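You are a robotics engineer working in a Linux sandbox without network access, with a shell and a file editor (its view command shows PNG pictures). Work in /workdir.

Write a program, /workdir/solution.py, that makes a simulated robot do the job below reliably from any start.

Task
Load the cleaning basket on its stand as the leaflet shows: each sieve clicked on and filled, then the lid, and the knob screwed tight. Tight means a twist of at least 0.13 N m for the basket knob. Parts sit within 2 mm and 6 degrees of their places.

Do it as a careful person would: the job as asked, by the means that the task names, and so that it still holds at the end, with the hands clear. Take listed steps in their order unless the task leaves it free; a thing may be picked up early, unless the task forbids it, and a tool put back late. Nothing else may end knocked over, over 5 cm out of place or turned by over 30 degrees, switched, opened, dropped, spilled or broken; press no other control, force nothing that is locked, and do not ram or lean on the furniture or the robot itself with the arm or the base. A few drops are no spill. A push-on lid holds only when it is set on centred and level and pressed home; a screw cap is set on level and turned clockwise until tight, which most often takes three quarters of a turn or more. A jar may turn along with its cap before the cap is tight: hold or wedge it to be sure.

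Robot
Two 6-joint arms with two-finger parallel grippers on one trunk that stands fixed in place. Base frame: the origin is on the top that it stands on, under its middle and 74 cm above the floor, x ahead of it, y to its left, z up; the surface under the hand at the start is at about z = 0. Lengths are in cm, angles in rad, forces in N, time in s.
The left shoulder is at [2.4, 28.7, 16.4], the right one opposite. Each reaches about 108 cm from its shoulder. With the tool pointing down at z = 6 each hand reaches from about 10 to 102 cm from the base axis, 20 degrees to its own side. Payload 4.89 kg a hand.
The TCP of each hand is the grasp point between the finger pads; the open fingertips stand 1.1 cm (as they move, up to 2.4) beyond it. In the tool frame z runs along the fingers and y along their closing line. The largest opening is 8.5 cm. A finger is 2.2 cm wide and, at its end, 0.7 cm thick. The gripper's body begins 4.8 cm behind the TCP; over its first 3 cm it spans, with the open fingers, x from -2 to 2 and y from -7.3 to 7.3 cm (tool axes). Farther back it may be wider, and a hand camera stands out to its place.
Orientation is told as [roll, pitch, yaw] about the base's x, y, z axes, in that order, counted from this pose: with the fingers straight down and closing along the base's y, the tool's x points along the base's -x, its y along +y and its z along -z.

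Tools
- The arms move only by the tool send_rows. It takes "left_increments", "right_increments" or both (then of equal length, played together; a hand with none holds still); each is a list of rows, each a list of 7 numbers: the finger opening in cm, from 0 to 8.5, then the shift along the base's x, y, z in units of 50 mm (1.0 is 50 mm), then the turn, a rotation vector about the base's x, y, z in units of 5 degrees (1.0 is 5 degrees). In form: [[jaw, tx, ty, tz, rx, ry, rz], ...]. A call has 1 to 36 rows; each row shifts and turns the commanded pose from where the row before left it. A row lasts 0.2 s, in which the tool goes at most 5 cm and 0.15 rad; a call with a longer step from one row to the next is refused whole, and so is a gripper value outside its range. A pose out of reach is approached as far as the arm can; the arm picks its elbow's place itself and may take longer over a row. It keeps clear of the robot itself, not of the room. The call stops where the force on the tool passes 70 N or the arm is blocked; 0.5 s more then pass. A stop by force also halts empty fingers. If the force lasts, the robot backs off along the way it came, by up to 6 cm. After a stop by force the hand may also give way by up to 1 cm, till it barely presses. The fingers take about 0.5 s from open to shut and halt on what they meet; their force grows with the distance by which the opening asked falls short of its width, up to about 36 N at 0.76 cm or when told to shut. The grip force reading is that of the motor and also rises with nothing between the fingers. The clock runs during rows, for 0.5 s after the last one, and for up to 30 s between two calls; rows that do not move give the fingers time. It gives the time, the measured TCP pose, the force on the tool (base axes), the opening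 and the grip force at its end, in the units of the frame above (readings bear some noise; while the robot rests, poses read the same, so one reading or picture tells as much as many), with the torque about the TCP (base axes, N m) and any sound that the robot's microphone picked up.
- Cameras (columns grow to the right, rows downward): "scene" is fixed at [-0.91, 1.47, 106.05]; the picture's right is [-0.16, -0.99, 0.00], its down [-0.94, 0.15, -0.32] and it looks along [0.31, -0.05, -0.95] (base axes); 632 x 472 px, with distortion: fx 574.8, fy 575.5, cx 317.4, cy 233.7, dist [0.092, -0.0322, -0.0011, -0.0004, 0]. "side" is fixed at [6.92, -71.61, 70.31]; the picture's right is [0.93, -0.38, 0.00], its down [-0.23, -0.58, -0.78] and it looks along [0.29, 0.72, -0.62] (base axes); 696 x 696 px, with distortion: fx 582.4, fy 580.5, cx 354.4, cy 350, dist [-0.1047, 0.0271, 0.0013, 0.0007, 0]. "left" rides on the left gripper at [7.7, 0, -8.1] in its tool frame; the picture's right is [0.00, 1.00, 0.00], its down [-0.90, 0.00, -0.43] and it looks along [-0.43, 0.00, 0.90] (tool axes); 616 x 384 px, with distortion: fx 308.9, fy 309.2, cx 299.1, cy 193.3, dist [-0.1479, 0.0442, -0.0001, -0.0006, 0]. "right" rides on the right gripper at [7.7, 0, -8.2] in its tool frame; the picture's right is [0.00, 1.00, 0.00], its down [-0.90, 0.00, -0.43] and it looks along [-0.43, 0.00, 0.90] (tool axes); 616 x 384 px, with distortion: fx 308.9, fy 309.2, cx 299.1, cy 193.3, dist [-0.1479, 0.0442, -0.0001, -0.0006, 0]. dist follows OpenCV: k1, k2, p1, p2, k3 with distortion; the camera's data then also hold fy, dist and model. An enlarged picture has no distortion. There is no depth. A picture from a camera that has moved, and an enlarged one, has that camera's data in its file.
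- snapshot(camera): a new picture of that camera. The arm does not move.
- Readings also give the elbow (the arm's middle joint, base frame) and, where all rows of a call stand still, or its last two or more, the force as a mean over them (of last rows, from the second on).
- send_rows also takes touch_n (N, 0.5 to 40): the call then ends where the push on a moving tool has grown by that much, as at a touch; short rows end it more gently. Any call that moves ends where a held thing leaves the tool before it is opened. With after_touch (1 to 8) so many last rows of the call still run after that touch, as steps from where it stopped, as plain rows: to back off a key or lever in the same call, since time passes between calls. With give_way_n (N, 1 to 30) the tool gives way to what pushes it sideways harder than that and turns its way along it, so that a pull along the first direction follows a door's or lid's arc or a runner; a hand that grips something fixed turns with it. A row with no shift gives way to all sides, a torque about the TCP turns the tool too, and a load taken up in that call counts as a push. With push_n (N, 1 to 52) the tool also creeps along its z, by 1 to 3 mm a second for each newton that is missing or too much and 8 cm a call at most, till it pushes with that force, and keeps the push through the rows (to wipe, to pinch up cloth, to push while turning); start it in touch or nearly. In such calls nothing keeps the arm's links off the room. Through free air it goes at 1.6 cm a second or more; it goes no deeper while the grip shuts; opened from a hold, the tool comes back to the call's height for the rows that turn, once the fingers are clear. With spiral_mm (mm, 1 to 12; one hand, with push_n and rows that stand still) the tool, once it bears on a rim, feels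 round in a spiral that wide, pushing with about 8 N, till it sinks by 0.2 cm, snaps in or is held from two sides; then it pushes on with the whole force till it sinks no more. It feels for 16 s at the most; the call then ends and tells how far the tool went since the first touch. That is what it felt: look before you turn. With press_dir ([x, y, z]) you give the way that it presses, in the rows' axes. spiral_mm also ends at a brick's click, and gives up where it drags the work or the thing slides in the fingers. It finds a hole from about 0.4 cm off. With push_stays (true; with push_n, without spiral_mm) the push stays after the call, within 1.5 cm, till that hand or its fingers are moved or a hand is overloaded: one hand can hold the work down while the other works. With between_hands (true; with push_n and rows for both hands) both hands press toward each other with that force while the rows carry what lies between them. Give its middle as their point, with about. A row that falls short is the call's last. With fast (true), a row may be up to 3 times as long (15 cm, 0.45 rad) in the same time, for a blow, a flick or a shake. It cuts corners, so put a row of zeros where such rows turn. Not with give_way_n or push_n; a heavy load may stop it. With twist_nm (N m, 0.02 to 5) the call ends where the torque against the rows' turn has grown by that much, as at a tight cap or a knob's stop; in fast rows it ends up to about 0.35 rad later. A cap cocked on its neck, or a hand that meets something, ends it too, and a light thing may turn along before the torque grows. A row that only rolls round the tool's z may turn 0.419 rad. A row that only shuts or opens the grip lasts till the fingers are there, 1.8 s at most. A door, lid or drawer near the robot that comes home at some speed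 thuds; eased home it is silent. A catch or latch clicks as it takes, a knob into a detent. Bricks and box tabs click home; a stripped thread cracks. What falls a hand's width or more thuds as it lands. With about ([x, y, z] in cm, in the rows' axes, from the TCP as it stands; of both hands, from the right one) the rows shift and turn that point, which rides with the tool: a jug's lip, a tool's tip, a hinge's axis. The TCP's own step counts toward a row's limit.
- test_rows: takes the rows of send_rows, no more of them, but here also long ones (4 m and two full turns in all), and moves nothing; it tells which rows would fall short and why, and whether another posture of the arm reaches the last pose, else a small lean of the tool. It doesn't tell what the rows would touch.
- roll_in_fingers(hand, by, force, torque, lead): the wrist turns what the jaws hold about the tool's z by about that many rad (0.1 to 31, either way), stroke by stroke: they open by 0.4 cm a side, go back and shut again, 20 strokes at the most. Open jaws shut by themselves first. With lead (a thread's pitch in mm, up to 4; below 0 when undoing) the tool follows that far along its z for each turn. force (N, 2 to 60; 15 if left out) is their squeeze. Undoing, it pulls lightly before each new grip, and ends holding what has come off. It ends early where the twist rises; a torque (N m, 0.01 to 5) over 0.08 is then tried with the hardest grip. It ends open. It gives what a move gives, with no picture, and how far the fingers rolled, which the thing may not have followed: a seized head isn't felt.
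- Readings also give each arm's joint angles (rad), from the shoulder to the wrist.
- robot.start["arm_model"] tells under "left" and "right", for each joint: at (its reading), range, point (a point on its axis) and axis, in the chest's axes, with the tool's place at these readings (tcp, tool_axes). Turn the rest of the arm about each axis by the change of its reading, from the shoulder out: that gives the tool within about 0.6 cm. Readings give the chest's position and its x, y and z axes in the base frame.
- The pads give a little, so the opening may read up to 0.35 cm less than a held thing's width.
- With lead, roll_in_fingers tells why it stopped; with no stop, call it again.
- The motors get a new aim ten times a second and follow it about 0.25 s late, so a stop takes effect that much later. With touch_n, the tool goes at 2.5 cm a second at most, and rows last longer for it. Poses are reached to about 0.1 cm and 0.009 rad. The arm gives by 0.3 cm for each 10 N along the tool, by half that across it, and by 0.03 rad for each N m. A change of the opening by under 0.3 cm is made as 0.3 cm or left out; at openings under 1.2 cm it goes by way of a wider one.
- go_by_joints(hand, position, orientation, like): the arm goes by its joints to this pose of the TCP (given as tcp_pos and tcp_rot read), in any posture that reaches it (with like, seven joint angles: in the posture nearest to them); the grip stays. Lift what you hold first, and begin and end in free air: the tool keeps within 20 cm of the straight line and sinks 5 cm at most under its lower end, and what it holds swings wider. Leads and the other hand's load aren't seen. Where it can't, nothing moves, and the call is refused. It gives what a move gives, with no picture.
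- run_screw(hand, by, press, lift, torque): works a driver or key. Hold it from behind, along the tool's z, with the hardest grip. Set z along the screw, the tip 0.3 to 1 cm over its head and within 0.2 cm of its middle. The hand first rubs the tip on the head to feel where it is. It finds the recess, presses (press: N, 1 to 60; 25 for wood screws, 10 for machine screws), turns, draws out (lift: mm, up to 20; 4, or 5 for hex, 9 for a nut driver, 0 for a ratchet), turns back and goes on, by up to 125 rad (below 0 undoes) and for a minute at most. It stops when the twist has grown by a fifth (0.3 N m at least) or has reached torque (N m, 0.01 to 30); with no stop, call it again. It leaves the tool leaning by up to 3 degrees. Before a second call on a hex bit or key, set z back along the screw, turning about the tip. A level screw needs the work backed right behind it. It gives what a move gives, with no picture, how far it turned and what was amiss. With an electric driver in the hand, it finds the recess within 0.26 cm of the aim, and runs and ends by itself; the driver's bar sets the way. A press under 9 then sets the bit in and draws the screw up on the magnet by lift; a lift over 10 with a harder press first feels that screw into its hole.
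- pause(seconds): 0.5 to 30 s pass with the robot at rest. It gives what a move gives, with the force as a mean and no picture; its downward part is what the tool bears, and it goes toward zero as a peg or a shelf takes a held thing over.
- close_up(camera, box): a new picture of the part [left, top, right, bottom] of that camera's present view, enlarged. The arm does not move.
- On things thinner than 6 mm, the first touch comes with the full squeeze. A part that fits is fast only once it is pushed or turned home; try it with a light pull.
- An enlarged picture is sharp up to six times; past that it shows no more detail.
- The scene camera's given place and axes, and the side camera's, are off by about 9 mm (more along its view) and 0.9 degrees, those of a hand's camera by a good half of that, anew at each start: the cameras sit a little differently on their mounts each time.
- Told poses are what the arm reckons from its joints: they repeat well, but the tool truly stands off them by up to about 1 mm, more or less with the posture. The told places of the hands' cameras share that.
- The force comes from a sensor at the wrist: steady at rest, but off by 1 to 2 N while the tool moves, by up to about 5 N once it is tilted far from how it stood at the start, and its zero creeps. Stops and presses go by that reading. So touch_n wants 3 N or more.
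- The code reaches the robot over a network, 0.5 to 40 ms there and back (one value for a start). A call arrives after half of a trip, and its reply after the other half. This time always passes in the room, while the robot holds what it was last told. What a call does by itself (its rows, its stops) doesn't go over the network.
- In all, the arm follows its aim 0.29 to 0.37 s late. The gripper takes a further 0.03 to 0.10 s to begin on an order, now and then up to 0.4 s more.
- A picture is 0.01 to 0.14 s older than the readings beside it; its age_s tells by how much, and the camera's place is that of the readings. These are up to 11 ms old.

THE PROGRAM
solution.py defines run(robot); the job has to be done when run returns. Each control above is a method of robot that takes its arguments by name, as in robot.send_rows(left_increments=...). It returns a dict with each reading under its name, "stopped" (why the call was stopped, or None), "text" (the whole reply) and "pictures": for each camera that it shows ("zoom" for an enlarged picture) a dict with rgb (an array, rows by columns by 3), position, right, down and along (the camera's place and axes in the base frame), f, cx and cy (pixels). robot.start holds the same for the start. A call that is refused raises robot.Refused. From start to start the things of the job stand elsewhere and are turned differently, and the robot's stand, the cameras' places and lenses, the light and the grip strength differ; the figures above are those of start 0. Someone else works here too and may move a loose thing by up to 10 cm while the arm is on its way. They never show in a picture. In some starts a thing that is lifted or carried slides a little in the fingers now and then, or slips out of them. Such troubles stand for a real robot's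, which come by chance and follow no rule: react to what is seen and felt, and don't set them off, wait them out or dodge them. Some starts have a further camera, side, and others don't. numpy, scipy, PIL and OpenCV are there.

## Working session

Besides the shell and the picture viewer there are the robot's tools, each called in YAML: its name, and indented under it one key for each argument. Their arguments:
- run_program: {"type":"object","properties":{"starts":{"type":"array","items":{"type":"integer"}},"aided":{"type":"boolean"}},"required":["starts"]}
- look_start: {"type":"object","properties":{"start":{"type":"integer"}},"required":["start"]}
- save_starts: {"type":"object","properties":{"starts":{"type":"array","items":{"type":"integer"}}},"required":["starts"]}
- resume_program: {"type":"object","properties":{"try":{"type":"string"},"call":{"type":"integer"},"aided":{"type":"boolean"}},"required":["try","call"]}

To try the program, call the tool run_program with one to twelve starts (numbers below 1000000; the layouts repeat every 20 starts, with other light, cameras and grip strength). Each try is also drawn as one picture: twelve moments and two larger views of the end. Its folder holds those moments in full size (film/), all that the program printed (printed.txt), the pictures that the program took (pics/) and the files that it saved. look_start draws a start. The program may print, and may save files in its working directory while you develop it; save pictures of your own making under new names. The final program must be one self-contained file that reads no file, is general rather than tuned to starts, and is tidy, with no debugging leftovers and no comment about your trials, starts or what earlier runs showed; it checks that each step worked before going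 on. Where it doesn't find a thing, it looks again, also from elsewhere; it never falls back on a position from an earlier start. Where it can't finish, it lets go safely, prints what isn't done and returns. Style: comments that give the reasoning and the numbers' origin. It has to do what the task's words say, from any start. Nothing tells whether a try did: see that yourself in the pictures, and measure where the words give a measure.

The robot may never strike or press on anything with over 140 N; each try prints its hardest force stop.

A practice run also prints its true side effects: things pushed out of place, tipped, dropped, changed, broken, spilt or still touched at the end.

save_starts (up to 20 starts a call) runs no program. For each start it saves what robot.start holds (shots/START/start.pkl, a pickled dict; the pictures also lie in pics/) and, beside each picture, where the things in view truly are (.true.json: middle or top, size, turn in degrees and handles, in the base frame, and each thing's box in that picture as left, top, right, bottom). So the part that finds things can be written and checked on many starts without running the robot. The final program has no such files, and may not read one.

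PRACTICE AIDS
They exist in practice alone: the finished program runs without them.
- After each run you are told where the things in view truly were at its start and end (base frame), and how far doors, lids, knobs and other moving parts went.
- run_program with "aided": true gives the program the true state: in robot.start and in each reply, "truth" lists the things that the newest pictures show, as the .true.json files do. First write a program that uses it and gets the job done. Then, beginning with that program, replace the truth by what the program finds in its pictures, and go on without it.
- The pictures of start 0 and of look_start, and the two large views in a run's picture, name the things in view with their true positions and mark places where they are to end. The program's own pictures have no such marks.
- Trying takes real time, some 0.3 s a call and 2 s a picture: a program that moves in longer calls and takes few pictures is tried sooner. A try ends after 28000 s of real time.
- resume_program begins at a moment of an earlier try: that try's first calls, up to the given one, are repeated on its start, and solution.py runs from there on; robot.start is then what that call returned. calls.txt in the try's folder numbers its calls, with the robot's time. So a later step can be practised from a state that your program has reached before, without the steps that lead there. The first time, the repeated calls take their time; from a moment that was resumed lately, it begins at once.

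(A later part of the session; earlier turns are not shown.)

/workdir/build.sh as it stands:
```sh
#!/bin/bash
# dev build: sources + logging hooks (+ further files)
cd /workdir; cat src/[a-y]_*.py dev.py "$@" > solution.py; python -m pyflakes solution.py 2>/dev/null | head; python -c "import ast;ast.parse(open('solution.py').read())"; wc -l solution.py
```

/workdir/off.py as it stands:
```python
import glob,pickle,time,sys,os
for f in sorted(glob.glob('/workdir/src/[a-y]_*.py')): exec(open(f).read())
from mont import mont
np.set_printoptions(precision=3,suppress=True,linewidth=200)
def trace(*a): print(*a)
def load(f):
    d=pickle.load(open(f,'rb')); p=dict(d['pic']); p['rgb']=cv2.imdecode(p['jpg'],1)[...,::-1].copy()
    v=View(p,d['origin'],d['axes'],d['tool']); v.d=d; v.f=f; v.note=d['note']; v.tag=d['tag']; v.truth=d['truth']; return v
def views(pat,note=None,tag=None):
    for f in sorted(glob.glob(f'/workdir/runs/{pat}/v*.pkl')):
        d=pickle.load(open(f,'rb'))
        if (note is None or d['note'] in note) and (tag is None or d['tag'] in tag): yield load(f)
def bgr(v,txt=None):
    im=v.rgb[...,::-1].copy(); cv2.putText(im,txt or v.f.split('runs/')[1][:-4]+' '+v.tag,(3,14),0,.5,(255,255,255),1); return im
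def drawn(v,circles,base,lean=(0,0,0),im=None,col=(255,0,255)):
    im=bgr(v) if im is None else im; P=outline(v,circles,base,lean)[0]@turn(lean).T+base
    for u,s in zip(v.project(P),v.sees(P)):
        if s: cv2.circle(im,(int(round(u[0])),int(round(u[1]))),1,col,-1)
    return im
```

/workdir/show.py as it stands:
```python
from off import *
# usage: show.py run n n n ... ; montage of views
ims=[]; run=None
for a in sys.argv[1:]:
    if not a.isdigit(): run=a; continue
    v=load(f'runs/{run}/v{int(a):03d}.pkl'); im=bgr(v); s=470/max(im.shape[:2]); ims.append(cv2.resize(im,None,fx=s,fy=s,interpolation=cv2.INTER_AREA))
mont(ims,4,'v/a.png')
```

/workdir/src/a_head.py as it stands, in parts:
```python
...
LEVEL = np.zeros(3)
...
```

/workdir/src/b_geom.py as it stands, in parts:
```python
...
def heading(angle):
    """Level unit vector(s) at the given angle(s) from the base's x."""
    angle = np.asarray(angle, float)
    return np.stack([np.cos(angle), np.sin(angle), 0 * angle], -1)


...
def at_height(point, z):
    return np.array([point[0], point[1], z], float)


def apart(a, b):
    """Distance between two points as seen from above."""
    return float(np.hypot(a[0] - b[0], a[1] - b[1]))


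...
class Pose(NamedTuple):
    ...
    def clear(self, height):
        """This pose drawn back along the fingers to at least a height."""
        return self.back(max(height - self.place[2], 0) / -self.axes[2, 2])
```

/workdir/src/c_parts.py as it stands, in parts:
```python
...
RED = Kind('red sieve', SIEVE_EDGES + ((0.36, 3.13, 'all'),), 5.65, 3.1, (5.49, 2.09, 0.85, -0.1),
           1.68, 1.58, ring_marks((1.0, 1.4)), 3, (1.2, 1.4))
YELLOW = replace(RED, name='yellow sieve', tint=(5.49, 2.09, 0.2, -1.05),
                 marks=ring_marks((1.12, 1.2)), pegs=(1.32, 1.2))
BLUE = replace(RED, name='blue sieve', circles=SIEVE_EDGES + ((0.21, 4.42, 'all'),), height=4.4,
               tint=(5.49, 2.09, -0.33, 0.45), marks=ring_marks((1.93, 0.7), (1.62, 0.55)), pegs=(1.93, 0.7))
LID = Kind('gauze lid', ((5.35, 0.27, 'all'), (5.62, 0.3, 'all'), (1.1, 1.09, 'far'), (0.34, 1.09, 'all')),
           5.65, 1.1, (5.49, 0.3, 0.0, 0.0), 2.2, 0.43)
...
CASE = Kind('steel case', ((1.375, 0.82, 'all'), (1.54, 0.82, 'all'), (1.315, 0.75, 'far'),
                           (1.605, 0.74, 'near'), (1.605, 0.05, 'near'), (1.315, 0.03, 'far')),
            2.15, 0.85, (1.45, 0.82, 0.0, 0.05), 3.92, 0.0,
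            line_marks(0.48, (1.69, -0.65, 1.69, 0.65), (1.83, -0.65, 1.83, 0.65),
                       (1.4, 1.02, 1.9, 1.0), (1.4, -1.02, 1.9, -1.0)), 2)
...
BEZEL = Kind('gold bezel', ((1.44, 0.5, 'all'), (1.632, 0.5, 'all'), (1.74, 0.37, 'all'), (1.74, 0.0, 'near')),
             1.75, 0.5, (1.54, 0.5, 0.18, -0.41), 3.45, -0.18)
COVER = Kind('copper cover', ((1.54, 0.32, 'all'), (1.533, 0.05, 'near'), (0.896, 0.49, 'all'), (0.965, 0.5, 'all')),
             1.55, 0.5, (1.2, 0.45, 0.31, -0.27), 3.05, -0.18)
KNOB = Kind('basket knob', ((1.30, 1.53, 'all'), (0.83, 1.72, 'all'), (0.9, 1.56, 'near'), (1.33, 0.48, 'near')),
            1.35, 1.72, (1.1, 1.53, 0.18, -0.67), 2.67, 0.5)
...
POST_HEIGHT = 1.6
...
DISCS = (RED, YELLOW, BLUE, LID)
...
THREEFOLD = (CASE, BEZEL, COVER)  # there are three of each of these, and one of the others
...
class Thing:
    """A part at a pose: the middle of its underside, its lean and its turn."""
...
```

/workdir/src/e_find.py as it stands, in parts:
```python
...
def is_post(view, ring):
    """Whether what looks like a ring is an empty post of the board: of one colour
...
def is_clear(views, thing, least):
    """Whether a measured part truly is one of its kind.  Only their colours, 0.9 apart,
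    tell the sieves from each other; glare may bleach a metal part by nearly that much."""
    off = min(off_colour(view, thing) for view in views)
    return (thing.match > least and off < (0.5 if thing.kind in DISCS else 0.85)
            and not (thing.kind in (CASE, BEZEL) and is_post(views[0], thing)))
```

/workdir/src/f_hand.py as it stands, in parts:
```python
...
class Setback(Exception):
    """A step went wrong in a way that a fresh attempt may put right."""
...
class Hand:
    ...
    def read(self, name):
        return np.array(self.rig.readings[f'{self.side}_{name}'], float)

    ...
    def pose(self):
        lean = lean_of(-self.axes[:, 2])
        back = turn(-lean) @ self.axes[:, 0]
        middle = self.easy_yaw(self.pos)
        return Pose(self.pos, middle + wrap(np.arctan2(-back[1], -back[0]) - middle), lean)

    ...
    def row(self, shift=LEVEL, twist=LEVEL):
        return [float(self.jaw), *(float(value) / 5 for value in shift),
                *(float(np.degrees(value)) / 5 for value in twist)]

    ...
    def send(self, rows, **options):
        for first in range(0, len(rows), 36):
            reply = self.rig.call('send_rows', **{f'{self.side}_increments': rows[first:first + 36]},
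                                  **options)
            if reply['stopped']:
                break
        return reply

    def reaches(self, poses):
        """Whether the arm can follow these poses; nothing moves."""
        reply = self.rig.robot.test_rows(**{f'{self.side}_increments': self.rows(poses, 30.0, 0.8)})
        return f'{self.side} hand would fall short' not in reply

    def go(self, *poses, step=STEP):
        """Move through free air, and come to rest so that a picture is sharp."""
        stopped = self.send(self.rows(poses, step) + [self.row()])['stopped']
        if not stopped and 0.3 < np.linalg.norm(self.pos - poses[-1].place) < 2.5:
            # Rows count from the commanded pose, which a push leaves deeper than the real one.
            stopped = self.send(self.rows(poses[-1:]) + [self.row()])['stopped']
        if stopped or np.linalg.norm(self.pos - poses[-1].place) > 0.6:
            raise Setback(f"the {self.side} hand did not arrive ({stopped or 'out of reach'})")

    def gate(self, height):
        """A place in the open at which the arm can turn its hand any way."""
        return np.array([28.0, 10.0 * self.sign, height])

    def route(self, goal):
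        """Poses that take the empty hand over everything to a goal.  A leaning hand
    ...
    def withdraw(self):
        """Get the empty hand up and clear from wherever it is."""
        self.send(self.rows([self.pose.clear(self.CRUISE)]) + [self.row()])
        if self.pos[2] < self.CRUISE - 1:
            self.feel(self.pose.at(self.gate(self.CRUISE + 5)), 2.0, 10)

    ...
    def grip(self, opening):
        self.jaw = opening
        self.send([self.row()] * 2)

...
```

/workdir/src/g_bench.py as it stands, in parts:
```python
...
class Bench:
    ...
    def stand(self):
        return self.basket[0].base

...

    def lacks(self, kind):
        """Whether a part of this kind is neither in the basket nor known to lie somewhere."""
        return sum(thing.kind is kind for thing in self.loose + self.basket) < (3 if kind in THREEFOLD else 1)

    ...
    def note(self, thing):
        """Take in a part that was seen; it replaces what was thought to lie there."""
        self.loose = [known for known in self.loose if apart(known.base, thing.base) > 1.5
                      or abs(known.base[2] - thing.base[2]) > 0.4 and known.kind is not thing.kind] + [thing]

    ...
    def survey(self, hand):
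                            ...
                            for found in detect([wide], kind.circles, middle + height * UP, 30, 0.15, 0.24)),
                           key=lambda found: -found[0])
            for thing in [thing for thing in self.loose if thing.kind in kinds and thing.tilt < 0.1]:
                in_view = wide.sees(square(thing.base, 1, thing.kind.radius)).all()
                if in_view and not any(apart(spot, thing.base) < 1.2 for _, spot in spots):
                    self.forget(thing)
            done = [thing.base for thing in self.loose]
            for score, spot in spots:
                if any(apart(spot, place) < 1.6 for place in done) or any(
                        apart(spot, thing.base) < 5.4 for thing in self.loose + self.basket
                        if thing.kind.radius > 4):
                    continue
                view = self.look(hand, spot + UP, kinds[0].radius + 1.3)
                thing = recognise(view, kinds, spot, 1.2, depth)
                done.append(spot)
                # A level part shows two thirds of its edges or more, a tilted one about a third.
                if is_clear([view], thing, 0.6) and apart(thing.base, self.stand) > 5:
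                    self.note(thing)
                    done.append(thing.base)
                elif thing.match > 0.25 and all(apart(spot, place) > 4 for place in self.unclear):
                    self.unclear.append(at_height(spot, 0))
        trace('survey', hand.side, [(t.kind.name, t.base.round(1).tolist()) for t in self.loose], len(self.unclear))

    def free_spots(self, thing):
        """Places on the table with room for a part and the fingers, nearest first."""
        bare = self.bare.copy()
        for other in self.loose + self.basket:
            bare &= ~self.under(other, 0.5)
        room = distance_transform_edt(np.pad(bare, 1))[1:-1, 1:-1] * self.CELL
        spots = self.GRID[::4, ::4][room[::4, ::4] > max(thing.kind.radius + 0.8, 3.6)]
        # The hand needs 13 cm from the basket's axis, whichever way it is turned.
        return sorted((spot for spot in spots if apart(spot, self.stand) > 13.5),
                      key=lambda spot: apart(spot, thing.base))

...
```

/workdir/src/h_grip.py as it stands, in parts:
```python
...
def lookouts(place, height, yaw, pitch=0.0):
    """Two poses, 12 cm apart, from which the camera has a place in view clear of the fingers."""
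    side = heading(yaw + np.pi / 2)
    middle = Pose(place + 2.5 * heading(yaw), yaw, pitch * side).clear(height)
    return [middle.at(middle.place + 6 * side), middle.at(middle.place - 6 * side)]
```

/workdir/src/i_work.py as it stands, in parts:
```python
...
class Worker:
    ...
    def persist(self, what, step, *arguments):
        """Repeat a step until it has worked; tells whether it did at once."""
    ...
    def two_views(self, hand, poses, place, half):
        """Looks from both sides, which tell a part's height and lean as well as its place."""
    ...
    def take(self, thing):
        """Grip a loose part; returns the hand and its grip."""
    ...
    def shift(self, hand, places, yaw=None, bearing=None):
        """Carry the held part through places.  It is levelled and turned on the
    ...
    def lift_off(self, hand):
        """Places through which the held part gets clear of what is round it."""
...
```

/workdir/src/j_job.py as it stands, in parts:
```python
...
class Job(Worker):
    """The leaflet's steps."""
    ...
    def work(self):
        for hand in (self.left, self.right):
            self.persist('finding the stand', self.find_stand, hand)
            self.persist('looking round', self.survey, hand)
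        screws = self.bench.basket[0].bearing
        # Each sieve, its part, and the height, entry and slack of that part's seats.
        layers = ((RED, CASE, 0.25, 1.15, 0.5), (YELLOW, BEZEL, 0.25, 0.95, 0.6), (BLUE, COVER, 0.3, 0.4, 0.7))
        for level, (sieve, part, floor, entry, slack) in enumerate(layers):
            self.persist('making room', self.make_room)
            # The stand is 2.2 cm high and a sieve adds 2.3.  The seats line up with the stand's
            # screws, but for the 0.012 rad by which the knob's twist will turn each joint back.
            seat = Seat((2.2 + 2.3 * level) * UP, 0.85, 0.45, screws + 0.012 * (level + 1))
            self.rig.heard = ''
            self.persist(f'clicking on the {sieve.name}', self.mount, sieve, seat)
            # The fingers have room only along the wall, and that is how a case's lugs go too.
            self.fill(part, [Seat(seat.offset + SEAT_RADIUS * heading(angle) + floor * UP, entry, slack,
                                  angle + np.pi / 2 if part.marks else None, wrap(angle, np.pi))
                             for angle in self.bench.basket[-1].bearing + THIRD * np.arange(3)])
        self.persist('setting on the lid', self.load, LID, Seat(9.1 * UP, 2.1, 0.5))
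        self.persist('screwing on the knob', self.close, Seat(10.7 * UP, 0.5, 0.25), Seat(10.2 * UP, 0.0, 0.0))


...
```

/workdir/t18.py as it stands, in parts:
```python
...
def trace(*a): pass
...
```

```bash
cd /workdir && n=$(grep -n "passed its limit" runs/021_start14/log.txt | head -1 | cut -d: -f1); sed -n "$((n-9)),$((n+4))p" runs/021_start14/log.txt | grep -v recognise | cut -c1-330; echo; grep -E "lowered (gold|copper)" runs/021_start*/log.txt | awk '{print $4,$(NF-3)}' | tr -d ']' | sort | awk '{a[$1]=a[$1]" "$2} END{for(k in a)print k,a[k]}';  grep -hE "in_fingers (gold|copper)" runs/021_start*/log.txt | sed 's/\[/ /g;s/\]/ /g' | awk '{a[$3]=a[$3]" "$7} END{for(k in a)print k,a[k]}'; sed -n '/644.4 seen gold/,/669.2 lowered/p' runs/021_start0/log.txt | cut -c1-200
```

```text
 600.2    . l 15  [57.37, 18.99, 17.01] [0.002, 0.0, 0.698] F [0.1, 0.5, -0.2] Tz 0.010 w 8.520 0.000 
 600.2    view 199 two_views
 601.7    . l 4  [64.47, 9.89, 17.29] [-0.022, -0.005, 0.677] F [-29.9, 13.7, 9.0] Tz -0.630 w 8.320 0.100 
 602.7    . l 2  [64.5, 9.82, 17.24] [-0.035, -0.007, 0.677] F [-54.5, 18.3, 17.7] Tz -1.280 w 8.280 0.100 
 603.8    . l 2  [64.51, 9.8, 17.24] [-0.037, -0.007, 0.676] F [-54.0, 17.5, 17.3] Tz -1.290 w 8.280 0.000 
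 604.6    . l 1  [64.51, 9.79, 17.24] [-0.035, -0.007, 0.676] F [-54.1, 17.2, 17.5] Tz -1.320 w 8.280 0.100 
 605.9    . l 3  [63.89, 15.19, 17.36] [0.026, 0.011, 0.723] F [-11.7, -9.9, 18.3] Tz -0.630 w 8.400 0.100 
 606.9    . l 2  [62.93, 16.19, 16.62] [0.01, -0.004, 0.712] F [-5.2, -3.0, 10.4] Tz -0.260 w 8.480 0.100 
 606.9    view 200 two_views
 607.9    . l 4  [63.43, 15.71, 16.69] [0.016, 0.0, 0.71] F [-5.9, 3.2, 2.7] Tz -0.040 w 8.400 0.100 ['stops so far: 1, the hardest at 70 N', 'stopped in row 2 (left hand): the force on the tool passed its limit at 70 N (the readings are from after the stop); the commanded pose is now the measured one']
 609.3    . l 2  [63.38, 15.67, 16.75] [0.018, -0.002, 0.71] F [-4.0, 3.6, 2.2] Tz 0.000 w 8.440 0.000 ['stops so far: 1, the hardest at 70 N']
 610.4    . l 2  [63.43, 15.66, 16.88] [0.019, 0.0, 0.714] F [-5.9, 2.2, 1.2] Tz -0.100 w 8.440 0.000 ['stops so far: 1, the hardest at 70 N']
 614.4    . l 17  [36.01, 34.01, 27.98] [-0.002, -0.002, 0.0] F [0.2, 0.5, -0.6] Tz 0.010 w 8.520 0.000 ['stops so far: 1, the hardest at 70 N']
 617.9    . r 13  [31.85, -31.18, 16.96] [0.002, 0.45, 0.599] F [0.6, 1.6, 1.3] Tz 0.080 w 8.480 0.100 ['stops so far: 1, the hardest at 70 N']

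gold   -0.035 0.037 0.097 0.124 0.164 0.176 0.289 0.588 0.606 0.609 [-0.4
bezel  -0.042 -0.043 0.136 0.254 0.4 [ [ [ [ [ [-0.6
cover   0.2 0.312 0.322 0.373 0.435 0.442 0.451 0.468 0.502 0.507 0.518 [ [ [ [ [
gold  0.322 0.014 -0.024 -0.035 -0.05 -0.077 -0.027 -0.159 0.066 -0.062 -0.062 -0.03 0.017 -0.103 -0.006 -0.128 0.08 -0.081 -0.141 -0.051 0.039 0.084 -0.055
copper  -0.024 -0.078 -0.02 0.046 -0.029 -0.003 -0.096 -0.107 -0.077 -0.131 -0.1 -0.021 -0.101 -0.069 -0.122 -0.068 -0.075
 644.4 seen gold bezel [ 28.103 -17.52    1.562] [ 0.002 -0.009  0.   ] 0.000 0.840
 648.6    . r 2  [28.1, -17.5, 7.71] [-0.002, 0.0, 0.009] F [-0.1, -0.4, -0.2] Tz 0.000 w 4.360 0.200 
 651.1    . r 9 {'touch_n': 5} [28.1, -17.49, 4.18] [0.007, 0.0, 0.0] F [-0.2, -0.2, -0.5] Tz 0.020 w 4.360 0.100 
 652.8    . r 5 {'touch_n': 5} [28.1, -17.56, 3.72] [-0.002, 0.002, 0.0] F [-0.3, 0.0, -0.5] Tz 0.020 w 4.360 0.100 
 652.8    view 186 take
 652.8 last [-0.016  0.022  0.002] [-0.002 -0.005  0.   ] 0.854 short 0.000
 655.3    . r 2  [28.1, -17.56, 3.72] [-0.002, 0.002, 0.0] F [-0.1, 0.1, -0.5] Tz 0.020 w 3.410 35.700 
 658.3    . r 12  [33.63, 0.07, 10.56] [-0.002, -0.002, 0.023] F [-0.1, 0.0, -0.7] Tz 0.010 w 3.410 35.700 
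 658.3    view 187 in_fingers
 658.3 in_fingers gold bezel [ 0.004 -0.011  0.322] [-0.    -0.014  0.   ] -0.026 0.615 3.410
 664.0    . r 8 {'touch_n': 5} [33.64, 0.02, 7.8] [-0.003, -0.002, 0.023] F [0.0, 0.3, -0.4] Tz 0.030 w 3.410 35.800 
 664.9    . r 1  [33.64, 0.03, 7.82] [-0.003, -0.002, 0.023] F [0.0, 0.3, -0.4] Tz 0.030 w 3.410 35.900 
 665.7    . r 1  [33.64, 0.15, 7.8] [-0.003, -0.002, 0.023] F [0.0, -0.1, -0.7] Tz 0.030 w 3.410 35.900 
 666.6    . r 1  [33.64, 0.14, 7.81] [-0.003, -0.002, 0.023] F [-0.1, 0.0, -0.6] Tz 0.020 w 3.410 35.800 
 669.2    . r 13 {'touch_n': 6} [33.6, 0.12, 7.16] [-0.003, -0.002, 0.023] F [-0.1, 0.0, -0.1] Tz 0.020 w 3.410 36.000 ["stopped in row 10 (right hand): the force on the tool changed by as much as was
 669.2 lowered gold bezel [-0.026  0.039  0.606] [-0.1  0.  -0.1]
```

```bash
cd /workdir && sed -n '/452.8    . l 5/,/clicking on the yellow sieve 2/p' runs/021_start0/log.txt | grep -v "recognise\|view\|survey" | cut -c1-330 | head -16; echo; grep -E "SETBACK|plan|seen|stray|RUMM|spot" runs/021_start17/log.txt | sed -n '/clicking on the yellow/,$p' | cut -c1-150 | awk '!/stray/ || (++n%4==1)' | head -44; python show.py 021_start14 199 200 >/dev/null; python - <<'E'
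from PIL import Image
a=Image.open('/workdir/shots/14/pics/000_side.png'); b=Image.open('/workdir/shots/9/pics/000_scene.png')
m=Image.new('RGB',(a.width+b.width,a.height)); m.paste(a,(0,0)); m.paste(b,(a.width,0)); m.save('/workdir/v/b.png')
E
```

```text
 452.8    . l 5 {'touch_n': 5} [32.91, 33.2, 4.44] [-0.004, -0.002, 0.005] F [0.3, 0.1, 1.2] Tz 0.040 w 2.640 0.300 ["stopped in row 5 (left hand): the force on the tool changed by as much as was asked; the commanded pose now lies on the row's line, as far along as the tool got"]
 452.8 SETBACK clicking on the yellow sieve the fingers met something above the yellow sieve
 454.0    . l 2  [32.91, 33.2, 4.44] [-0.004, -0.002, 0.005] F [0.1, 0.0, 0.0] Tz 0.030 w 3.240 0.000 
 455.5    . l 4  [32.84, 33.28, 16.97] [-0.004, -0.002, 0.005] F [-0.5, -0.3, -0.2] Tz 0.030 w 3.240 0.000 
 455.5 STEP clicking on the yellow sieve 1
 458.8    . l 11  [32.92, 5.97, 13.56] [0.0, 0.0, -0.002] F [-0.3, -0.1, 0.4] Tz 0.040 w 8.520 0.100 
 460.2    . l 4  [33.02, -5.98, 13.47] [0.002, 0.0, -0.002] F [0.3, -0.1, 0.3] Tz 0.030 w 8.520 0.100 
 460.2 inspect yellow sieve [-0.279  0.226 -0.221] [-0.007 -0.006  0.   ] 0.126 1.008 0.625
 464.2    . l 12  [20.04, 20.02, 36.03] [-0.002, -0.002, -0.002] F [-0.3, -0.3, 0.1] Tz 0.020 w 8.520 0.200 
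 464.2 plan left [0.   0.   1.68 0.25] [37.855 29.332  0.136] [-0.    -0.003  0.   ] gap 5.423 1.000
 484.9    . l 14  [37.89, 29.37, 10.13] [0.0, 0.002, 0.004] F [-0.4, -0.1, 0.6] Tz 0.040 w 2.600 0.100 
 484.9 seen yellow sieve [37.788 29.322  0.026] [-0.001 -0.003  0.   ] 1.710 0.798
 486.8    . l 2  [37.8, 29.28, 8.04] [0.0, 0.002, 0.004] F [-0.4, 0.3, 0.6] Tz 0.030 w 2.600 0.000 
 489.3    . l 9 {'touch_n': 5} [37.84, 29.38, 4.51] [0.0, 0.002, -0.005] F [0.1, -0.3, 0.4] Tz 0.030 w 2.600 0.000 
 491.2    . l 6 {'touch_n': 5} [37.81, 29.35, 4.02] [0.0, -0.004, 0.002] F [-0.3, -0.2, 0.4] Tz 0.040 w 2.600 0.100 
 491.2 last [-0.022 -0.008 -0.005] [-0.    -0.003  0.   ] 0.709 short 0.000

2405.4 SETBACK clicking on the yellow sieve the left hand did not arrive (stopped in row 4 (left hand): the held thing left the tool; the commanded po
2416.2 plan left [0.   0.25 1.68 0.25] [23.033 26.912  0.011] [-0.002 -0.001  0.   ] gap 12.695 4.250
2429.5 seen yellow sieve [23.043 26.935  0.023] [-0.003  0.002  0.   ] 0.864 0.908
2438.9 spot [23.8 20.4  0. ]
2441.0 SETBACK clicking on the yellow sieve the left hand did not arrive (stopped in row 3 (left hand): the held thing left the tool; the commanded po
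2452.5 plan left [1.   0.25 1.68 0.25] [24.018 25.842  0.048] [-0.003  0.002  0.   ] gap 10.396 4.450
2467.8 seen yellow sieve [24.05  25.893  0.045] [-0.002 -0.     0.   ] 0.846 0.871
2478.1 spot [22.2 20.4  0. ]
2490.8 plan left [1.2  0.   1.68 0.25] [22.2 20.4  0. ] [0. 0. 0.] gap 10.337 1.000
2494.6 seen yellow sieve [22.167 20.376  0.024] [-0.001 -0.001  0.   ] 0.846 0.819
2507.5 SETBACK clicking on the yellow sieve the left hand did not arrive (stopped in row 8 (left hand): the held thing left the tool; the commanded po
2519.3 plan left [-1.2   0.    1.68  0.25] [24.719 14.027  0.012] [-0.004 -0.001  0.   ] gap 7.824 1.000
2531.2 seen yellow sieve [24.746 14.057  0.016] [0.001 0.004 0.   ] 0.794 0.856
2922.8       stray gold bezel [35.551  1.214  5.823] [-0.309  0.974  0.   ] 1.022 0.448 [0.16, 0.47]
2941.2 plan right [-0.2   -0.506  3.45   0.25 ] [35.738 -1.155  5.492] [0.302 0.971 0.   ] gap -0.031 8.078
2944.8 seen gold bezel [35.244 -1.606  6.613] [0.302 0.966 0.   ] 0.000 0.089
2944.8 SETBACK putting in a gold bezel the gold bezel is not where it was
2962.4       stray gold bezel [34.056  3.281  6.689] [-0.666  0.732  0.   ] 0.990 0.367 [0.15, 0.25]
3025.0       stray gold bezel [43.477 -2.721  2.156] [-1.004  0.227  0.   ] 1.029 0.245 [0.53, 0.53]
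3310.1       stray gold bezel [34.041  3.194  6.841] [-0.656  0.729  0.   ] 0.980 0.357 [0.15, 0.21]
3334.4       stray gold bezel [ 27.775 -16.433   1.097] [ 0.31  -0.204  0.   ] 0.371 0.521 [0.14, 0.26]
3357.8       stray gold bezel [61.112  4.1    0.191] [-0.05   1.006  0.   ] 1.007 0.308 [0.43, 0.45]
3384.6       stray gold bezel [ 57.766 -16.187   2.379] [ 0.775 -0.225  0.   ] 0.807 0.275 [0.44, 0.49]
3403.2       stray gold bezel [ 27.805 -16.321   0.619] [0.036 0.347 0.   ] 0.349 0.542 [0.19, 0.05]
3422.1       stray gold bezel [ 28.287 -22.708   1.962] [0.018 0.028 0.   ] 0.033 0.617 [0.06, 0.05]
3445.1       stray gold bezel [ 57.761 -16.061   0.175] [-0.417  0.045  0.   ] 0.420 0.214 [0.43, 0.47]
3462.6       stray gold bezel [ 28.57  -22.783   0.931] [-0.171 -0.189  0.   ] 0.255 0.607 [0.07, 0.1]
3478.1       stray gold bezel [ 28.521 -22.798   1.579] [-0.003 -0.001  0.   ] 0.003 0.751 [0.25, 0.1]
3500.2       stray gold bezel [64.834 15.052  0.239] [-0.096  1.006  0.   ] 1.010 0.000 [0.43, 0.43]
3521.9       stray gold bezel [ 28.593 -22.543   0.74 ] [ 0.537 -0.01   0.   ] 0.537 0.581 [0.04, 0.14]
3539.7       stray gold bezel [ 29.339 -29.52    1.075] [-0.004 -0.003  0.   ] 0.005 0.605 [0.09, 0.09]
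3539.7 plan right [0.   0.   3.45 0.25] [ 27.837 -16.673   1.636] [-0.006 -0.     0.   ] gap 1.025 1.000
3556.0 seen gold bezel [ 27.858 -16.612   1.549] [-0.002 -0.005  0.   ] 0.000 0.794
3584.6 plan right [1.4   0.266 3.45  0.25 ] [ 28.593 -22.543   0.74 ] [ 0.537 -0.01   0.   ] gap 0.842 5.651
3591.5 seen gold bezel [ 28.569 -23.038   1.143] [ 0.534 -0.005  0.   ] 0.000 0.474
3598.7 SETBACK putting in a gold bezel the fingers met something above the gold bezel
3615.1 plan right [0.   0.   3.45 0.25] [ 28.637 -22.804   1.466] [-0.001 -0.006  0.   ] gap 1.383 1.000
3666.8 seen gold bezel [ 28.504 -22.807   1.584] [-0.     0.001  0.   ] 0.000 0.827
3694.8 plan right [-1.6   -0.377  3.45   0.25 ] [ 29.248 -29.491   1.21 ] [ 0.378 -0.001  0.   ] gap 1.160 4.937
3700.7 seen gold bezel [ 29.317 -29.35    1.551] [0.342 0.001 0.   ] 0.000 0.739
3713.9 spot [ 41.4 -34.    0. ]
3725.7 plan right [0.   0.   3.45 0.25] [ 41.4 -34.    0. ] [0. 0. 0.] gap 3.957 1.000
3732.7 seen gold bezel [ 41.502 -33.946  -0.064] [-0.003  0.003  0.   ] 0.000 0.844
3790.0 plan left [0.   0.   1.68 0.25] [41.901 15.985  0.032] [-0.001  0.004  0.   ] gap 8.509 1.000
```

View /workdir/v/b.png

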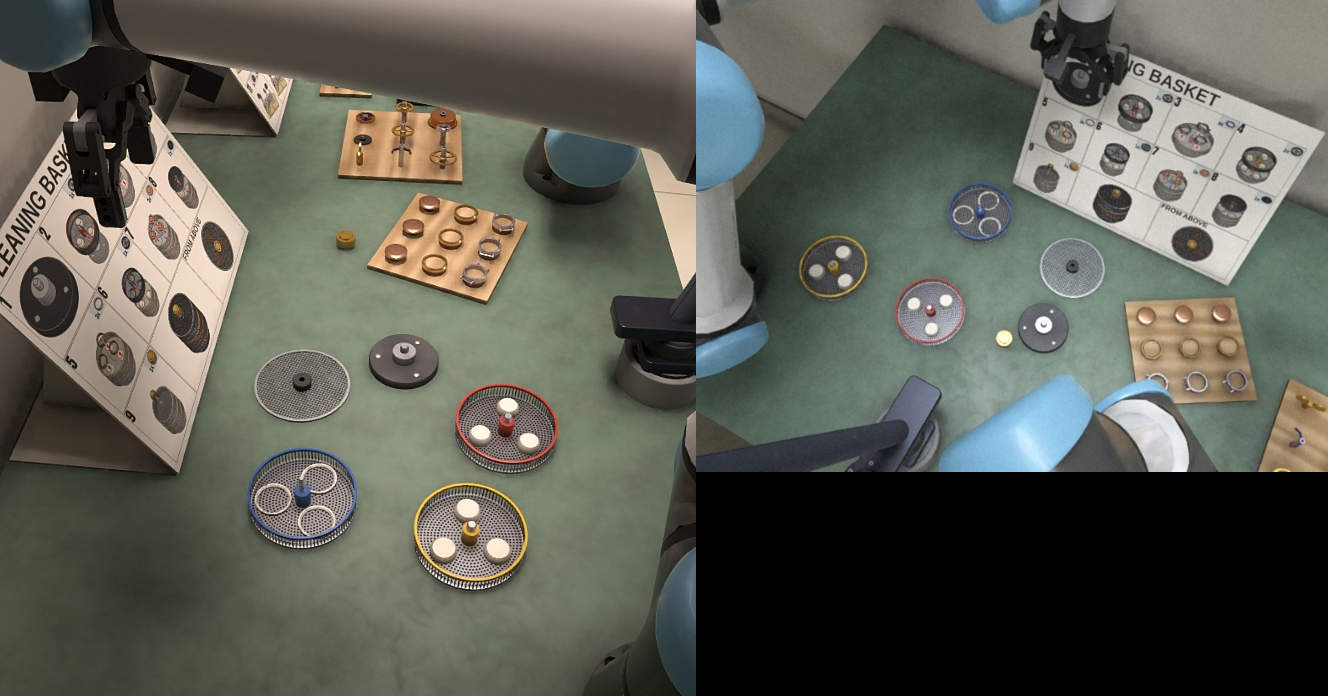

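```bash
cd /workdir && python - <<'E'
def sub(f,a,b):
    s=open(f).read(); assert s.count(a)==1,(f,a,s.count(a)); open(f,'w').write(s.replace(a,b))
sub('src/e_find.py',"""    return (thing.match > least and off < (0.5 if thing.kind in DISCS else 0.85)
            and not (thing.kind in (CASE, BEZEL) and is_post(views[0], thing)))""",
"""    on_board = thing.kind in (CASE, BEZEL) and thing.base[2] < POST_HEIGHT + 0.5
    return (thing.match > least and off < (0.5 if thing.kind in DISCS else 0.85)
            and not (on_board and is_post(views[0], thing)))""")
sub('src/f_hand.py',"""        if not stopped and 0.3 < np.linalg.norm(self.pos - poses[-1].place) < 2.5:
""","""        if np.linalg.norm(self.read('contact_force')) > 12:  # far more than the sensor errs by
            raise Setback(f'the {self.side} hand is touching something')
        if not stopped and 0.3 < np.linalg.norm(self.pos - poses[-1].place) < 2.5:
""")
sub('src/f_hand.py',"""        self.send(self.rows([self.pose.clear(self.CRUISE)]) + [self.row()])
""","""        force = self.read('contact_force')
        if np.linalg.norm(force) > 8:  # first give way to what it presses on
            self.send([self.row(2 * force / np.linalg.norm(force)), self.row()])
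        self.send(self.rows([self.pose.clear(self.CRUISE)]) + [self.row()])
""")
sub('src/g_bench.py',"""    def lacks(self, kind):""","""    def within(self, place):
        \"\"\"Whether a hand may go over a place: the leaflet leans from 21 cm behind the stand.\"\"\"
        return place[0] < self.stand[0] + 20 and abs(place[1] - self.stand[1]) < 45

    def lacks(self, kind):""")
sub('src/g_bench.py',"""                if any(apart(spot, place) < 1.6 for place in done) or any(""","""                if not self.within(spot - [3, 0, 0]) or any(apart(spot, place) < 1.6 for place in done) or any(""")
sub('src/g_bench.py',"elif thing.match > 0.25 and all(","elif thing.match > 0.25 and self.within(spot) and all(")
sub('src/g_bench.py',"if apart(spot, self.stand) > 13.5),","if apart(spot, self.stand) > 13.5 and self.within(spot + [4, 0, 0])),")
sub('src/j_job.py',"(YELLOW, BEZEL, 0.25, 0.95, 0.6)","(YELLOW, BEZEL, 0.25, 0.95, 0.68)")
E
cat > dev_collect.py <<'E'

# ---- development only: drop parts and keep two views of each
def run(robot):
    job=Job(robot); b=job.bench; rng=np.random.default_rng(int(robot.start['pictures']['scene']['rgb'].sum())%100000)
    T=[t for t in robot.start['truth'] if 'centre' in t]
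    def all_(word,kind,z): return [Thing(kind,at_height(t['centre'],z),LEVEL,np.radians(t['yaw']+(90 if kind.folds==3 else 0))) for t in T if word in t['name']]
    for t in all_('empty steel',CASE,1.6)+all_('gold bezel',BEZEL,1.6)+all_('copper case',COVER,1.6)+all_('basket knob',KNOB,0)+all_('gauze',LID,0)+all_('red r',RED,0)+all_('yellow r',YELLOW,0)+all_('blue r',BLUE,0): b.note(t)
    hand=job.right; job.persist('stand',job.find_stand,hand)
    board=np.mean([t.base for t in b.loose if t.kind in THREEFOLD],0)
    todo=[(t,s) for k,s in ((COVER,BLUE),(BEZEL,YELLOW),(CASE,RED)) for t in b.loose if t.kind is k]+[(t,LID) for t in b.loose if t.kind is KNOB]
    job.hands_for=lambda p:[hand]
    for i,(t,s) in enumerate(todo):
        try:
            job.take(t)
            into=[x for x in b.loose if x.kind is s][0]
            onboard=i%3==2
            a=rng.uniform(0,7); goal=at_height(board,5)+rng.uniform(2,7)*heading(a) if onboard else at_height(into.base,(s.height+.8 if s is not LID else 3.0))+4.5*np.sqrt(rng.uniform())*heading(a)
            d=heading(rng.uniform(0,7))*rng.choice([0.0,1.0]); p0=goal-6*d
            up=job.lift_off(hand); hi=at_height(p0,goal[2])
            job.shift(hand,up+[at_height(up[-1],13),at_height(hand.gate(13),13),at_height(hi,13)],0.0); job.shift(hand,[hi])
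            rows=[hand.row(3*d) for _ in range(4)]
            for r in rows[2:]: r[0]=hand.width+2
            hand.send(rows+[[hand.width+2,0,0,0,0,0,0]]*2); job.held=None; hand.jaw=8.5; hand.withdraw()
            place=at_height(goal,0) if onboard else into.base
            trace.note=(t.kind.name,place.tolist(),'board' if onboard else s.name,goal.tolist())
            for yaw,pitch in ((0,0),(.6,.45),(.9,.8)):
                poses=lookouts(place,hand.CRUISE,yaw,pitch)
                if hand.reaches(hand.route(poses[0])+poses[1:]): job.two_views(hand,poses,place,t.kind.radius+5.5); break
            trace.note=''
            trace('truth',t.kind.name,goal,[(x['centre'],x.get('tilt',0)) for x in job.rig.readings['truth'] if 'centre' in x and NAME[t.kind] in x['name']])
        except job.troubles as e:
            trace('SETBACK',e); job.held=None; hand.grip(8.5); hand.withdraw()
NAME={CASE:'empty steel',BEZEL:'bezel',COVER:'copper',KNOB:'knob'}
E
./build.sh dev_collect.py
```

```text
1513 solution.py
```

run_program:
  starts: [1,2,5,7,8,18]
  aided: true

```text
start 1: the program ran to its end; ended at 269 s after 215 calls; force stops 0; side effects: none; picture: runs/022_start1/film.png
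truly, at the start (base frame, cm): empty steel case middle [26.1, -15.8, 2.0], turned -128.0 degrees; empty steel case middle [24.2, -21.6, 2.0], turned -103.0 degrees; empty steel case middle [22.3, -27.5, 2.0], turned -78.0 degrees; gold bezel middle [31.4, -17.5, 1.8], turned -128.0 degrees; gold bezel middle [29.5, -23.4, 1.8], turned -103.0 degrees; gold bezel middle [27.6, -29.3, 1.8], turned -78.0 degrees; copper case cover middle [36.8, -19.2, 1.8], turned -128.0 degrees; copper case cover middle [34.9, -25.1, 1.8], turned -103.0 degrees; copper case cover middle [32.9, -31.0, 1.8], turned -78.0 degrees; gauze lid middle [43.5, 1.9, 0.6], turned -88.0 degrees; red rimmed sieve middle [16.2, 0.9, 1.6], turned 82.0 degrees; yellow rimmed sieve middle [35.0, 34.5, 1.6], turned 92.0 degrees; blue rimmed sieve middle [40.1, 18.0, 2.2], turned 95.0 degrees; basket knob middle [45.4, -30.5, 0.9], turned -159.0 degrees; basket leaflet middle [63.0, -2.4, 13.3], turned -88.0 degrees; winding key middle [38.9, -41.2, 2.3], turned -90.0 degrees
truly, at the end (base frame, cm): empty steel case middle [17.0, -1.2, 2.5], turned -88.0 degrees; empty steel case middle [14.3, -1.2, 1.8], turned -88.0 degrees; empty steel case middle [32.0, -20.5, 1.8], turned -95.0 degrees; gold bezel middle [36.3, 22.9, 1.6], turned -134.0 degrees; gold bezel middle [28.6, 28.6, 0.2], turned -103.0 degrees; gold bezel middle [33.3, -23.0, 1.0], turned -77.0 degrees; copper case cover middle [38.4, 16.2, 0.9], turned -59.0 degrees; copper case cover middle [28.1, -18.1, 1.0], turned 15.0 degrees; copper case cover middle [25.2, -24.8, 1.0], turned 20.0 degrees; gauze lid middle [43.5, 1.9, 0.6], turned -88.0 degrees; red rimmed sieve middle [16.2, 0.9, 1.6], turned 82.0 degrees; yellow rimmed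 sieve middle [35.0, 34.5, 1.6], turned 92.0 degrees; blue rimmed sieve middle [40.1, 18.0, 2.2], turned 95.0 degrees; basket knob middle [43.6, 4.9, 1.1], turned -168.0 degrees; basket leaflet middle [63.0, -2.4, 13.3], turned -88.0 degrees; case parts board middle [29.5, -23.4, 0.9], turned -108.0 degrees

start 2: the program ran to its end; ended at 270 s after 194 calls; force stops 0; side effects: none; picture: runs/022_start2/film.png
truly, at the start (base frame, cm): empty steel case middle [30.3, -15.2, 2.0], turned -102.0 degrees; empty steel case middle [31.2, -21.3, 2.0], turned -77.0 degrees; empty steel case middle [32.0, -27.5, 2.0], turned -52.0 degrees; gold bezel middle [35.9, -14.4, 1.8], turned -102.0 degrees; gold bezel middle [36.7, -20.6, 1.8], turned -77.0 degrees; gold bezel middle [37.6, -26.7, 1.8], turned -52.0 degrees; copper case cover middle [41.4, -13.7, 1.8], turned -102.0 degrees; copper case cover middle [42.3, -19.8, 1.8], turned -77.0 degrees; copper case cover middle [43.1, -25.9, 1.8], turned -52.0 degrees; gauze lid middle [40.4, -0.6, 0.6], turned 34.0 degrees; red rimmed sieve middle [21.3, 13.7, 1.6], turned -109.0 degrees; yellow rimmed sieve middle [36.5, 31.4, 1.6], turned 59.0 degrees; blue rimmed sieve middle [41.9, 15.8, 2.2], turned -91.0 degrees; basket knob middle [21.6, -4.2, 0.9], turned -96.0 degrees; basket leaflet middle [62.5, -4.3, 13.3], turned -87.0 degrees; winding key middle [38.9, -41.2, 2.3], turned -90.0 degrees
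truly, at the end (base frame, cm): empty steel case middle [23.1, 15.8, 1.2], turned -124.0 degrees; empty steel case middle [24.7, 11.1, 2.2], turned -91.0 degrees; empty steel case middle [43.2, -17.4, 1.5], turned -86.0 degrees; gold bezel middle [33.7, 22.0, 0.2], turned 103.0 degrees; gold bezel middle [36.1, 23.1, 0.5], turned -70.0 degrees; gold bezel middle [39.6, -20.9, 1.5], turned -55.0 degrees; copper case cover middle [40.4, 13.2, 0.5], turned -174.0 degrees; copper case cover middle [40.0, 18.1, 0.8], turned -81.0 degrees; copper case cover middle [39.4, -18.3, 1.0], turned -56.0 degrees; gauze lid middle [40.4, -0.6, 0.6], turned 34.0 degrees; red rimmed sieve middle [21.3, 13.7, 1.6], turned -109.0 degrees; yellow rimmed sieve middle [36.5, 31.4, 1.6], turned 59.0 degrees; blue rimmed sieve middle [41.9, 15.9, 2.2], turned -92.0 degrees; basket knob middle [44.0, 1.4, 1.1], turned -100.0 degrees; basket leaflet middle [62.5, -4.3, 13.3], turned -87.0 degrees; case parts board middle [36.7, -20.6, 0.9], turned -82.0 degrees

start 5: the program ran to its end; ended at 247 s after 179 calls; force stops 0; side effects: none; picture: runs/022_start5/film.png
truly, at the start (base frame, cm): empty steel case middle [26.9, -12.2, 2.0], turned -123.0 degrees; empty steel case middle [25.6, -18.2, 2.0], turned -98.0 degrees; empty steel case middle [24.2, -24.3, 2.0], turned -73.0 degrees; gold bezel middle [32.4, -13.4, 1.8], turned -123.0 degrees; gold bezel middle [31.0, -19.5, 1.8], turned -98.0 degrees; gold bezel middle [29.6, -25.5, 1.8], turned -73.0 degrees; copper case cover middle [37.9, -14.7, 1.8], turned -123.0 degrees; copper case cover middle [36.5, -20.7, 1.8], turned -98.0 degrees; copper case cover middle [35.1, -26.8, 1.8], turned -73.0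 degrees; gauze lid middle [42.8, 0.9, 0.6], turned -94.0 degrees; red rimmed sieve middle [27.7, 17.7, 1.6], turned -94.0 degrees; yellow rimmed sieve middle [36.1, 37.8, 1.6], turned 36.0 degrees; blue rimmed sieve middle [44.0, 16.9, 2.2], turned -84.0 degrees; basket knob middle [24.7, 3.1, 0.9], turned -67.0 degrees; basket leaflet middle [62.9, -2.0, 13.3], turned -91.0 degrees; winding key middle [38.9, -41.2, 2.3], turned -90.0 degrees
truly, at the end (base frame, cm): empty steel case middle [26.8, -11.1, 2.0], turned -124.0 degrees; empty steel case middle [25.6, -15.6, 1.8], turned -90.0 degrees; empty steel case middle [25.3, -18.9, 2.0], turned -92.0 degrees; gold bezel middle [33.5, 23.0, 0.2], turned -128.0 degrees; gold bezel middle [30.6, -17.5, 1.7], turned -90.0 degrees; gold bezel middle [37.3, -17.4, 1.5], turned -75.0 degrees; copper case cover middle [46.6, 16.6, 0.8], turned -17.0 degrees; copper case cover middle [42.2, 19.4, 0.5], turned -104.0 degrees; copper case cover middle [29.0, -21.1, 1.0], turned -73.0 degrees; gauze lid middle [42.8, 0.9, 0.6], turned -94.0 degrees; red rimmed sieve middle [27.7, 17.7, 1.6], turned -94.0 degrees; yellow rimmed sieve middle [36.1, 37.8, 1.6], turned 36.0 degrees; blue rimmed sieve middle [44.0, 16.9, 2.2], turned -84.0 degrees; basket knob middle [38.8, 2.0, 1.1], turned -53.0 degrees; basket leaflet middle [62.9, -2.0, 13.3], turned -91.0 degrees; case parts board middle [31.0, -18.4, 0.9], turned -102.0 degrees

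start 7: the program ran to its end; ended at 291 s after 197 calls; force stops 0; side effects: none; picture: runs/022_start7/film.png
truly, at the start (base frame, cm): empty steel case middle [33.7, -12.7, 2.0], turned -113.0 degrees; empty steel case middle [33.3, -18.9, 2.0], turned -88.0 degrees; empty steel case middle [33.0, -25.1, 2.0], turned -63.0 degrees; gold bezel middle [39.3, -13.0, 1.8], turned -113.0 degrees; gold bezel middle [38.9, -19.2, 1.8], turned -88.0 degrees; gold bezel middle [38.6, -25.4, 1.8], turned -63.0 degrees; copper case cover middle [44.9, -13.3, 1.8], turned -113.0 degrees; copper case cover middle [44.5, -19.5, 1.8], turned -88.0 degrees; copper case cover middle [44.2, -25.7, 1.8], turned -63.0 degrees; gauze lid middle [43.6, -0.4, 0.6], turned 97.0 degrees; red rimmed sieve middle [21.6, 14.4, 1.6], turned -71.0 degrees; yellow rimmed sieve middle [44.0, 35.7, 1.6], turned -47.0 degrees; blue rimmed sieve middle [42.0, 16.0, 2.2], turned -90.0 degrees; basket knob middle [20.3, -3.5, 0.9], turned 16.0 degrees; winding key middle [38.9, -41.2, 2.3], turned -90.0 degrees; pallet anchor middle [32.5, -40.8, 2.7], turned -90.0 degrees
truly, at the end (base frame, cm): empty steel case middle [22.2, 18.0, 1.5], turned -92.0 degrees; empty steel case middle [21.8, 14.5, 0.8], turned -95.0 degrees; empty steel case middle [38.8, -14.1, 1.9], turned -87.0 degrees; gold bezel middle [42.6, 32.5, 1.0], turned 102.0 degrees; gold bezel middle [45.3, 27.0, 0.2], turned 103.0 degrees; gold bezel middle [36.4, -16.8, 1.0], turned -51.0 degrees; copper case cover middle [42.3, 12.2, 0.9], turned -77.0 degrees; copper case cover middle [39.4, 15.3, 0.8], turned -50.0 degrees; copper case cover middle [36.0, -20.3, 1.0], turned -63.0 degrees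; gauze lid middle [43.6, -0.4, 0.6], turned 97.0 degrees; red rimmed sieve middle [21.6, 14.4, 1.6], turned -71.0 degrees; yellow rimmed sieve middle [44.0, 35.7, 1.6], turned -47.0 degrees; blue rimmed sieve middle [42.0, 16.0, 2.2], turned -90.0 degrees; basket knob middle [41.3, -1.4, 1.1], turned 15.0 degrees; basket leaflet middle [63.6, 0.4, 13.3], turned -91.0 degrees; case parts board middle [38.9, -19.2, 0.9], turned -93.0 degrees

start 8: the program ran to its end; ended at 309 s after 247 calls; force stops 0; side effects: none; picture: runs/022_start8/film.png
truly, at the start (base frame, cm): empty steel case middle [25.7, -26.6, 2.0], turned -117.0 degrees; empty steel case middle [25.0, -32.8, 2.0], turned -92.0 degrees; empty steel case middle [24.2, -38.9, 2.0], turned -67.0 degrees; gold bezel middle [31.3, -27.3, 1.8], turned -117.0 degrees; gold bezel middle [30.5, -33.5, 1.8], turned -92.0 degrees; gold bezel middle [29.8, -39.6, 1.8], turned -67.0 degrees; copper case cover middle [36.8, -28.0, 1.8], turned -117.0 degrees; copper case cover middle [36.1, -34.1, 1.8], turned -92.0 degrees; copper case cover middle [35.3, -40.3, 1.8], turned -67.0 degrees; gauze lid middle [44.3, -7.7, 0.6], turned -93.0 degrees; red rimmed sieve middle [15.6, -1.9, 1.6], turned -168.0 degrees; yellow rimmed sieve middle [43.1, 24.1, 1.6], turned 176.0 degrees; blue rimmed sieve middle [41.6, 8.0, 2.2], turned -82.0 degrees; basket knob middle [47.2, -29.3, 0.9], turned 168.0 degrees; basket leaflet middle [62.9, -9.0, 13.3], turned -88.0 degrees; winding key middle [38.9, -51.2, 2.3], turned -90.0 degrees
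truly, at the end (base frame, cm): empty steel case middle [18.5, -3.1, 0.7], turned -73.0 degrees; empty steel case middle [16.2, 1.5, 1.3], turned -167.0 degrees; empty steel case middle [33.5, -32.1, 1.4], turned -85.0 degrees; gold bezel middle [43.3, 21.4, 1.0], turned -118.0 degrees; gold bezel middle [45.7, 24.0, 1.1], turned -99.0 degrees; gold bezel middle [34.6, -28.7, 1.5], turned -66.0 degrees; copper case cover middle [41.8, 10.7, 0.8], turned -91.0 degrees; copper case cover middle [44.6, 8.6, 0.5], turned -103.0 degrees; copper case cover middle [27.4, -34.6, 1.0], turned -126.0 degrees; gauze lid middle [44.3, -7.7, 0.6], turned -93.0 degrees; red rimmed sieve middle [15.6, -1.9, 1.6], turned -168.0 degrees; yellow rimmed sieve middle [43.1, 24.1, 1.6], turned 176.0 degrees; blue rimmed sieve middle [41.5, 8.1, 2.2], turned -81.0 degrees; basket knob middle [42.6, -10.0, 1.1], turned 161.0 degrees; basket leaflet middle [62.9, -9.0, 13.3], turned -88.0 degrees; case parts board middle [30.5, -33.5, 0.9], turned -97.0 degrees

start 18: the program ran to its end; ended at 273 s after 196 calls; force stops 0; side effects: none; picture: runs/022_start18/film.png
truly, at the start (base frame, cm): empty steel case middle [26.7, -14.2, 2.0], turned -128.0 degrees; empty steel case middle [24.7, -20.1, 2.0], turned -103.0 degrees; empty steel case middle [22.8, -26.0, 2.0], turned -78.0 degrees; gold bezel middle [32.0, -15.9, 1.8], turned -128.0 degrees; gold bezel middle [30.0, -21.8, 1.8], turned -103.0 degrees; gold bezel middle [28.1, -27.7, 1.8], turned -78.0 degrees; copper case cover middle [37.3, -17.7, 1.8], turned -128.0 degrees; copper case cover middle [35.3, -23.6, 1.8], turned -103.0 degrees; copper case cover middle [33.4, -29.5, 1.8], turned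 -78.0 degrees; gauze lid middle [44.0, -1.7, 0.6], turned -19.0 degrees; red rimmed sieve middle [19.3, 8.8, 1.6], turned 172.0 degrees; yellow rimmed sieve middle [23.2, 40.2, 1.6], turned 70.0 degrees; blue rimmed sieve middle [40.9, 21.4, 2.2], turned -65.0 degrees; basket knob middle [44.4, -13.1, 0.9], turned 147.0 degrees; basket leaflet middle [62.6, 0.0, 13.3], turned -90.0 degrees; movement leaflet middle [62.6, -70.0, 13.3], turned -90.0 degrees
truly, at the end (base frame, cm): empty steel case middle [19.4, 11.0, 1.9], turned -101.0 degrees; empty steel case middle [18.9, 13.1, 2.2], turned -98.0 degrees; empty steel case middle [24.7, -22.9, 1.6], turned -83.0 degrees; gold bezel middle [25.9, 28.9, 0.2], turned -125.0 degrees; gold bezel middle [30.1, -21.7, 1.8], turned -107.0 degrees; gold bezel middle [17.7, 12.7, 2.6], turned -90.0 degrees; copper case cover middle [43.4, 23.4, 0.8], turned -172.0 degrees; copper case cover middle [38.5, 22.4, 0.8], turned -101.0 degrees; copper case cover middle [28.9, -24.7, 1.4], turned -78.0 degrees; gauze lid middle [43.9, -1.7, 0.6], turned -19.0 degrees; red rimmed sieve middle [19.3, 8.8, 1.6], turned 172.0 degrees; yellow rimmed sieve middle [23.2, 40.2, 1.6], turned 70.0 degrees; blue rimmed sieve middle [40.9, 21.3, 2.2], turned -65.0 degrees; basket knob middle [45.9, -1.8, 1.4], turned 149.0 degrees; basket leaflet middle [62.6, 0.0, 13.3], turned -90.0 degrees; case parts board middle [30.1, -21.8, 0.9], turned -108.0 degrees
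```

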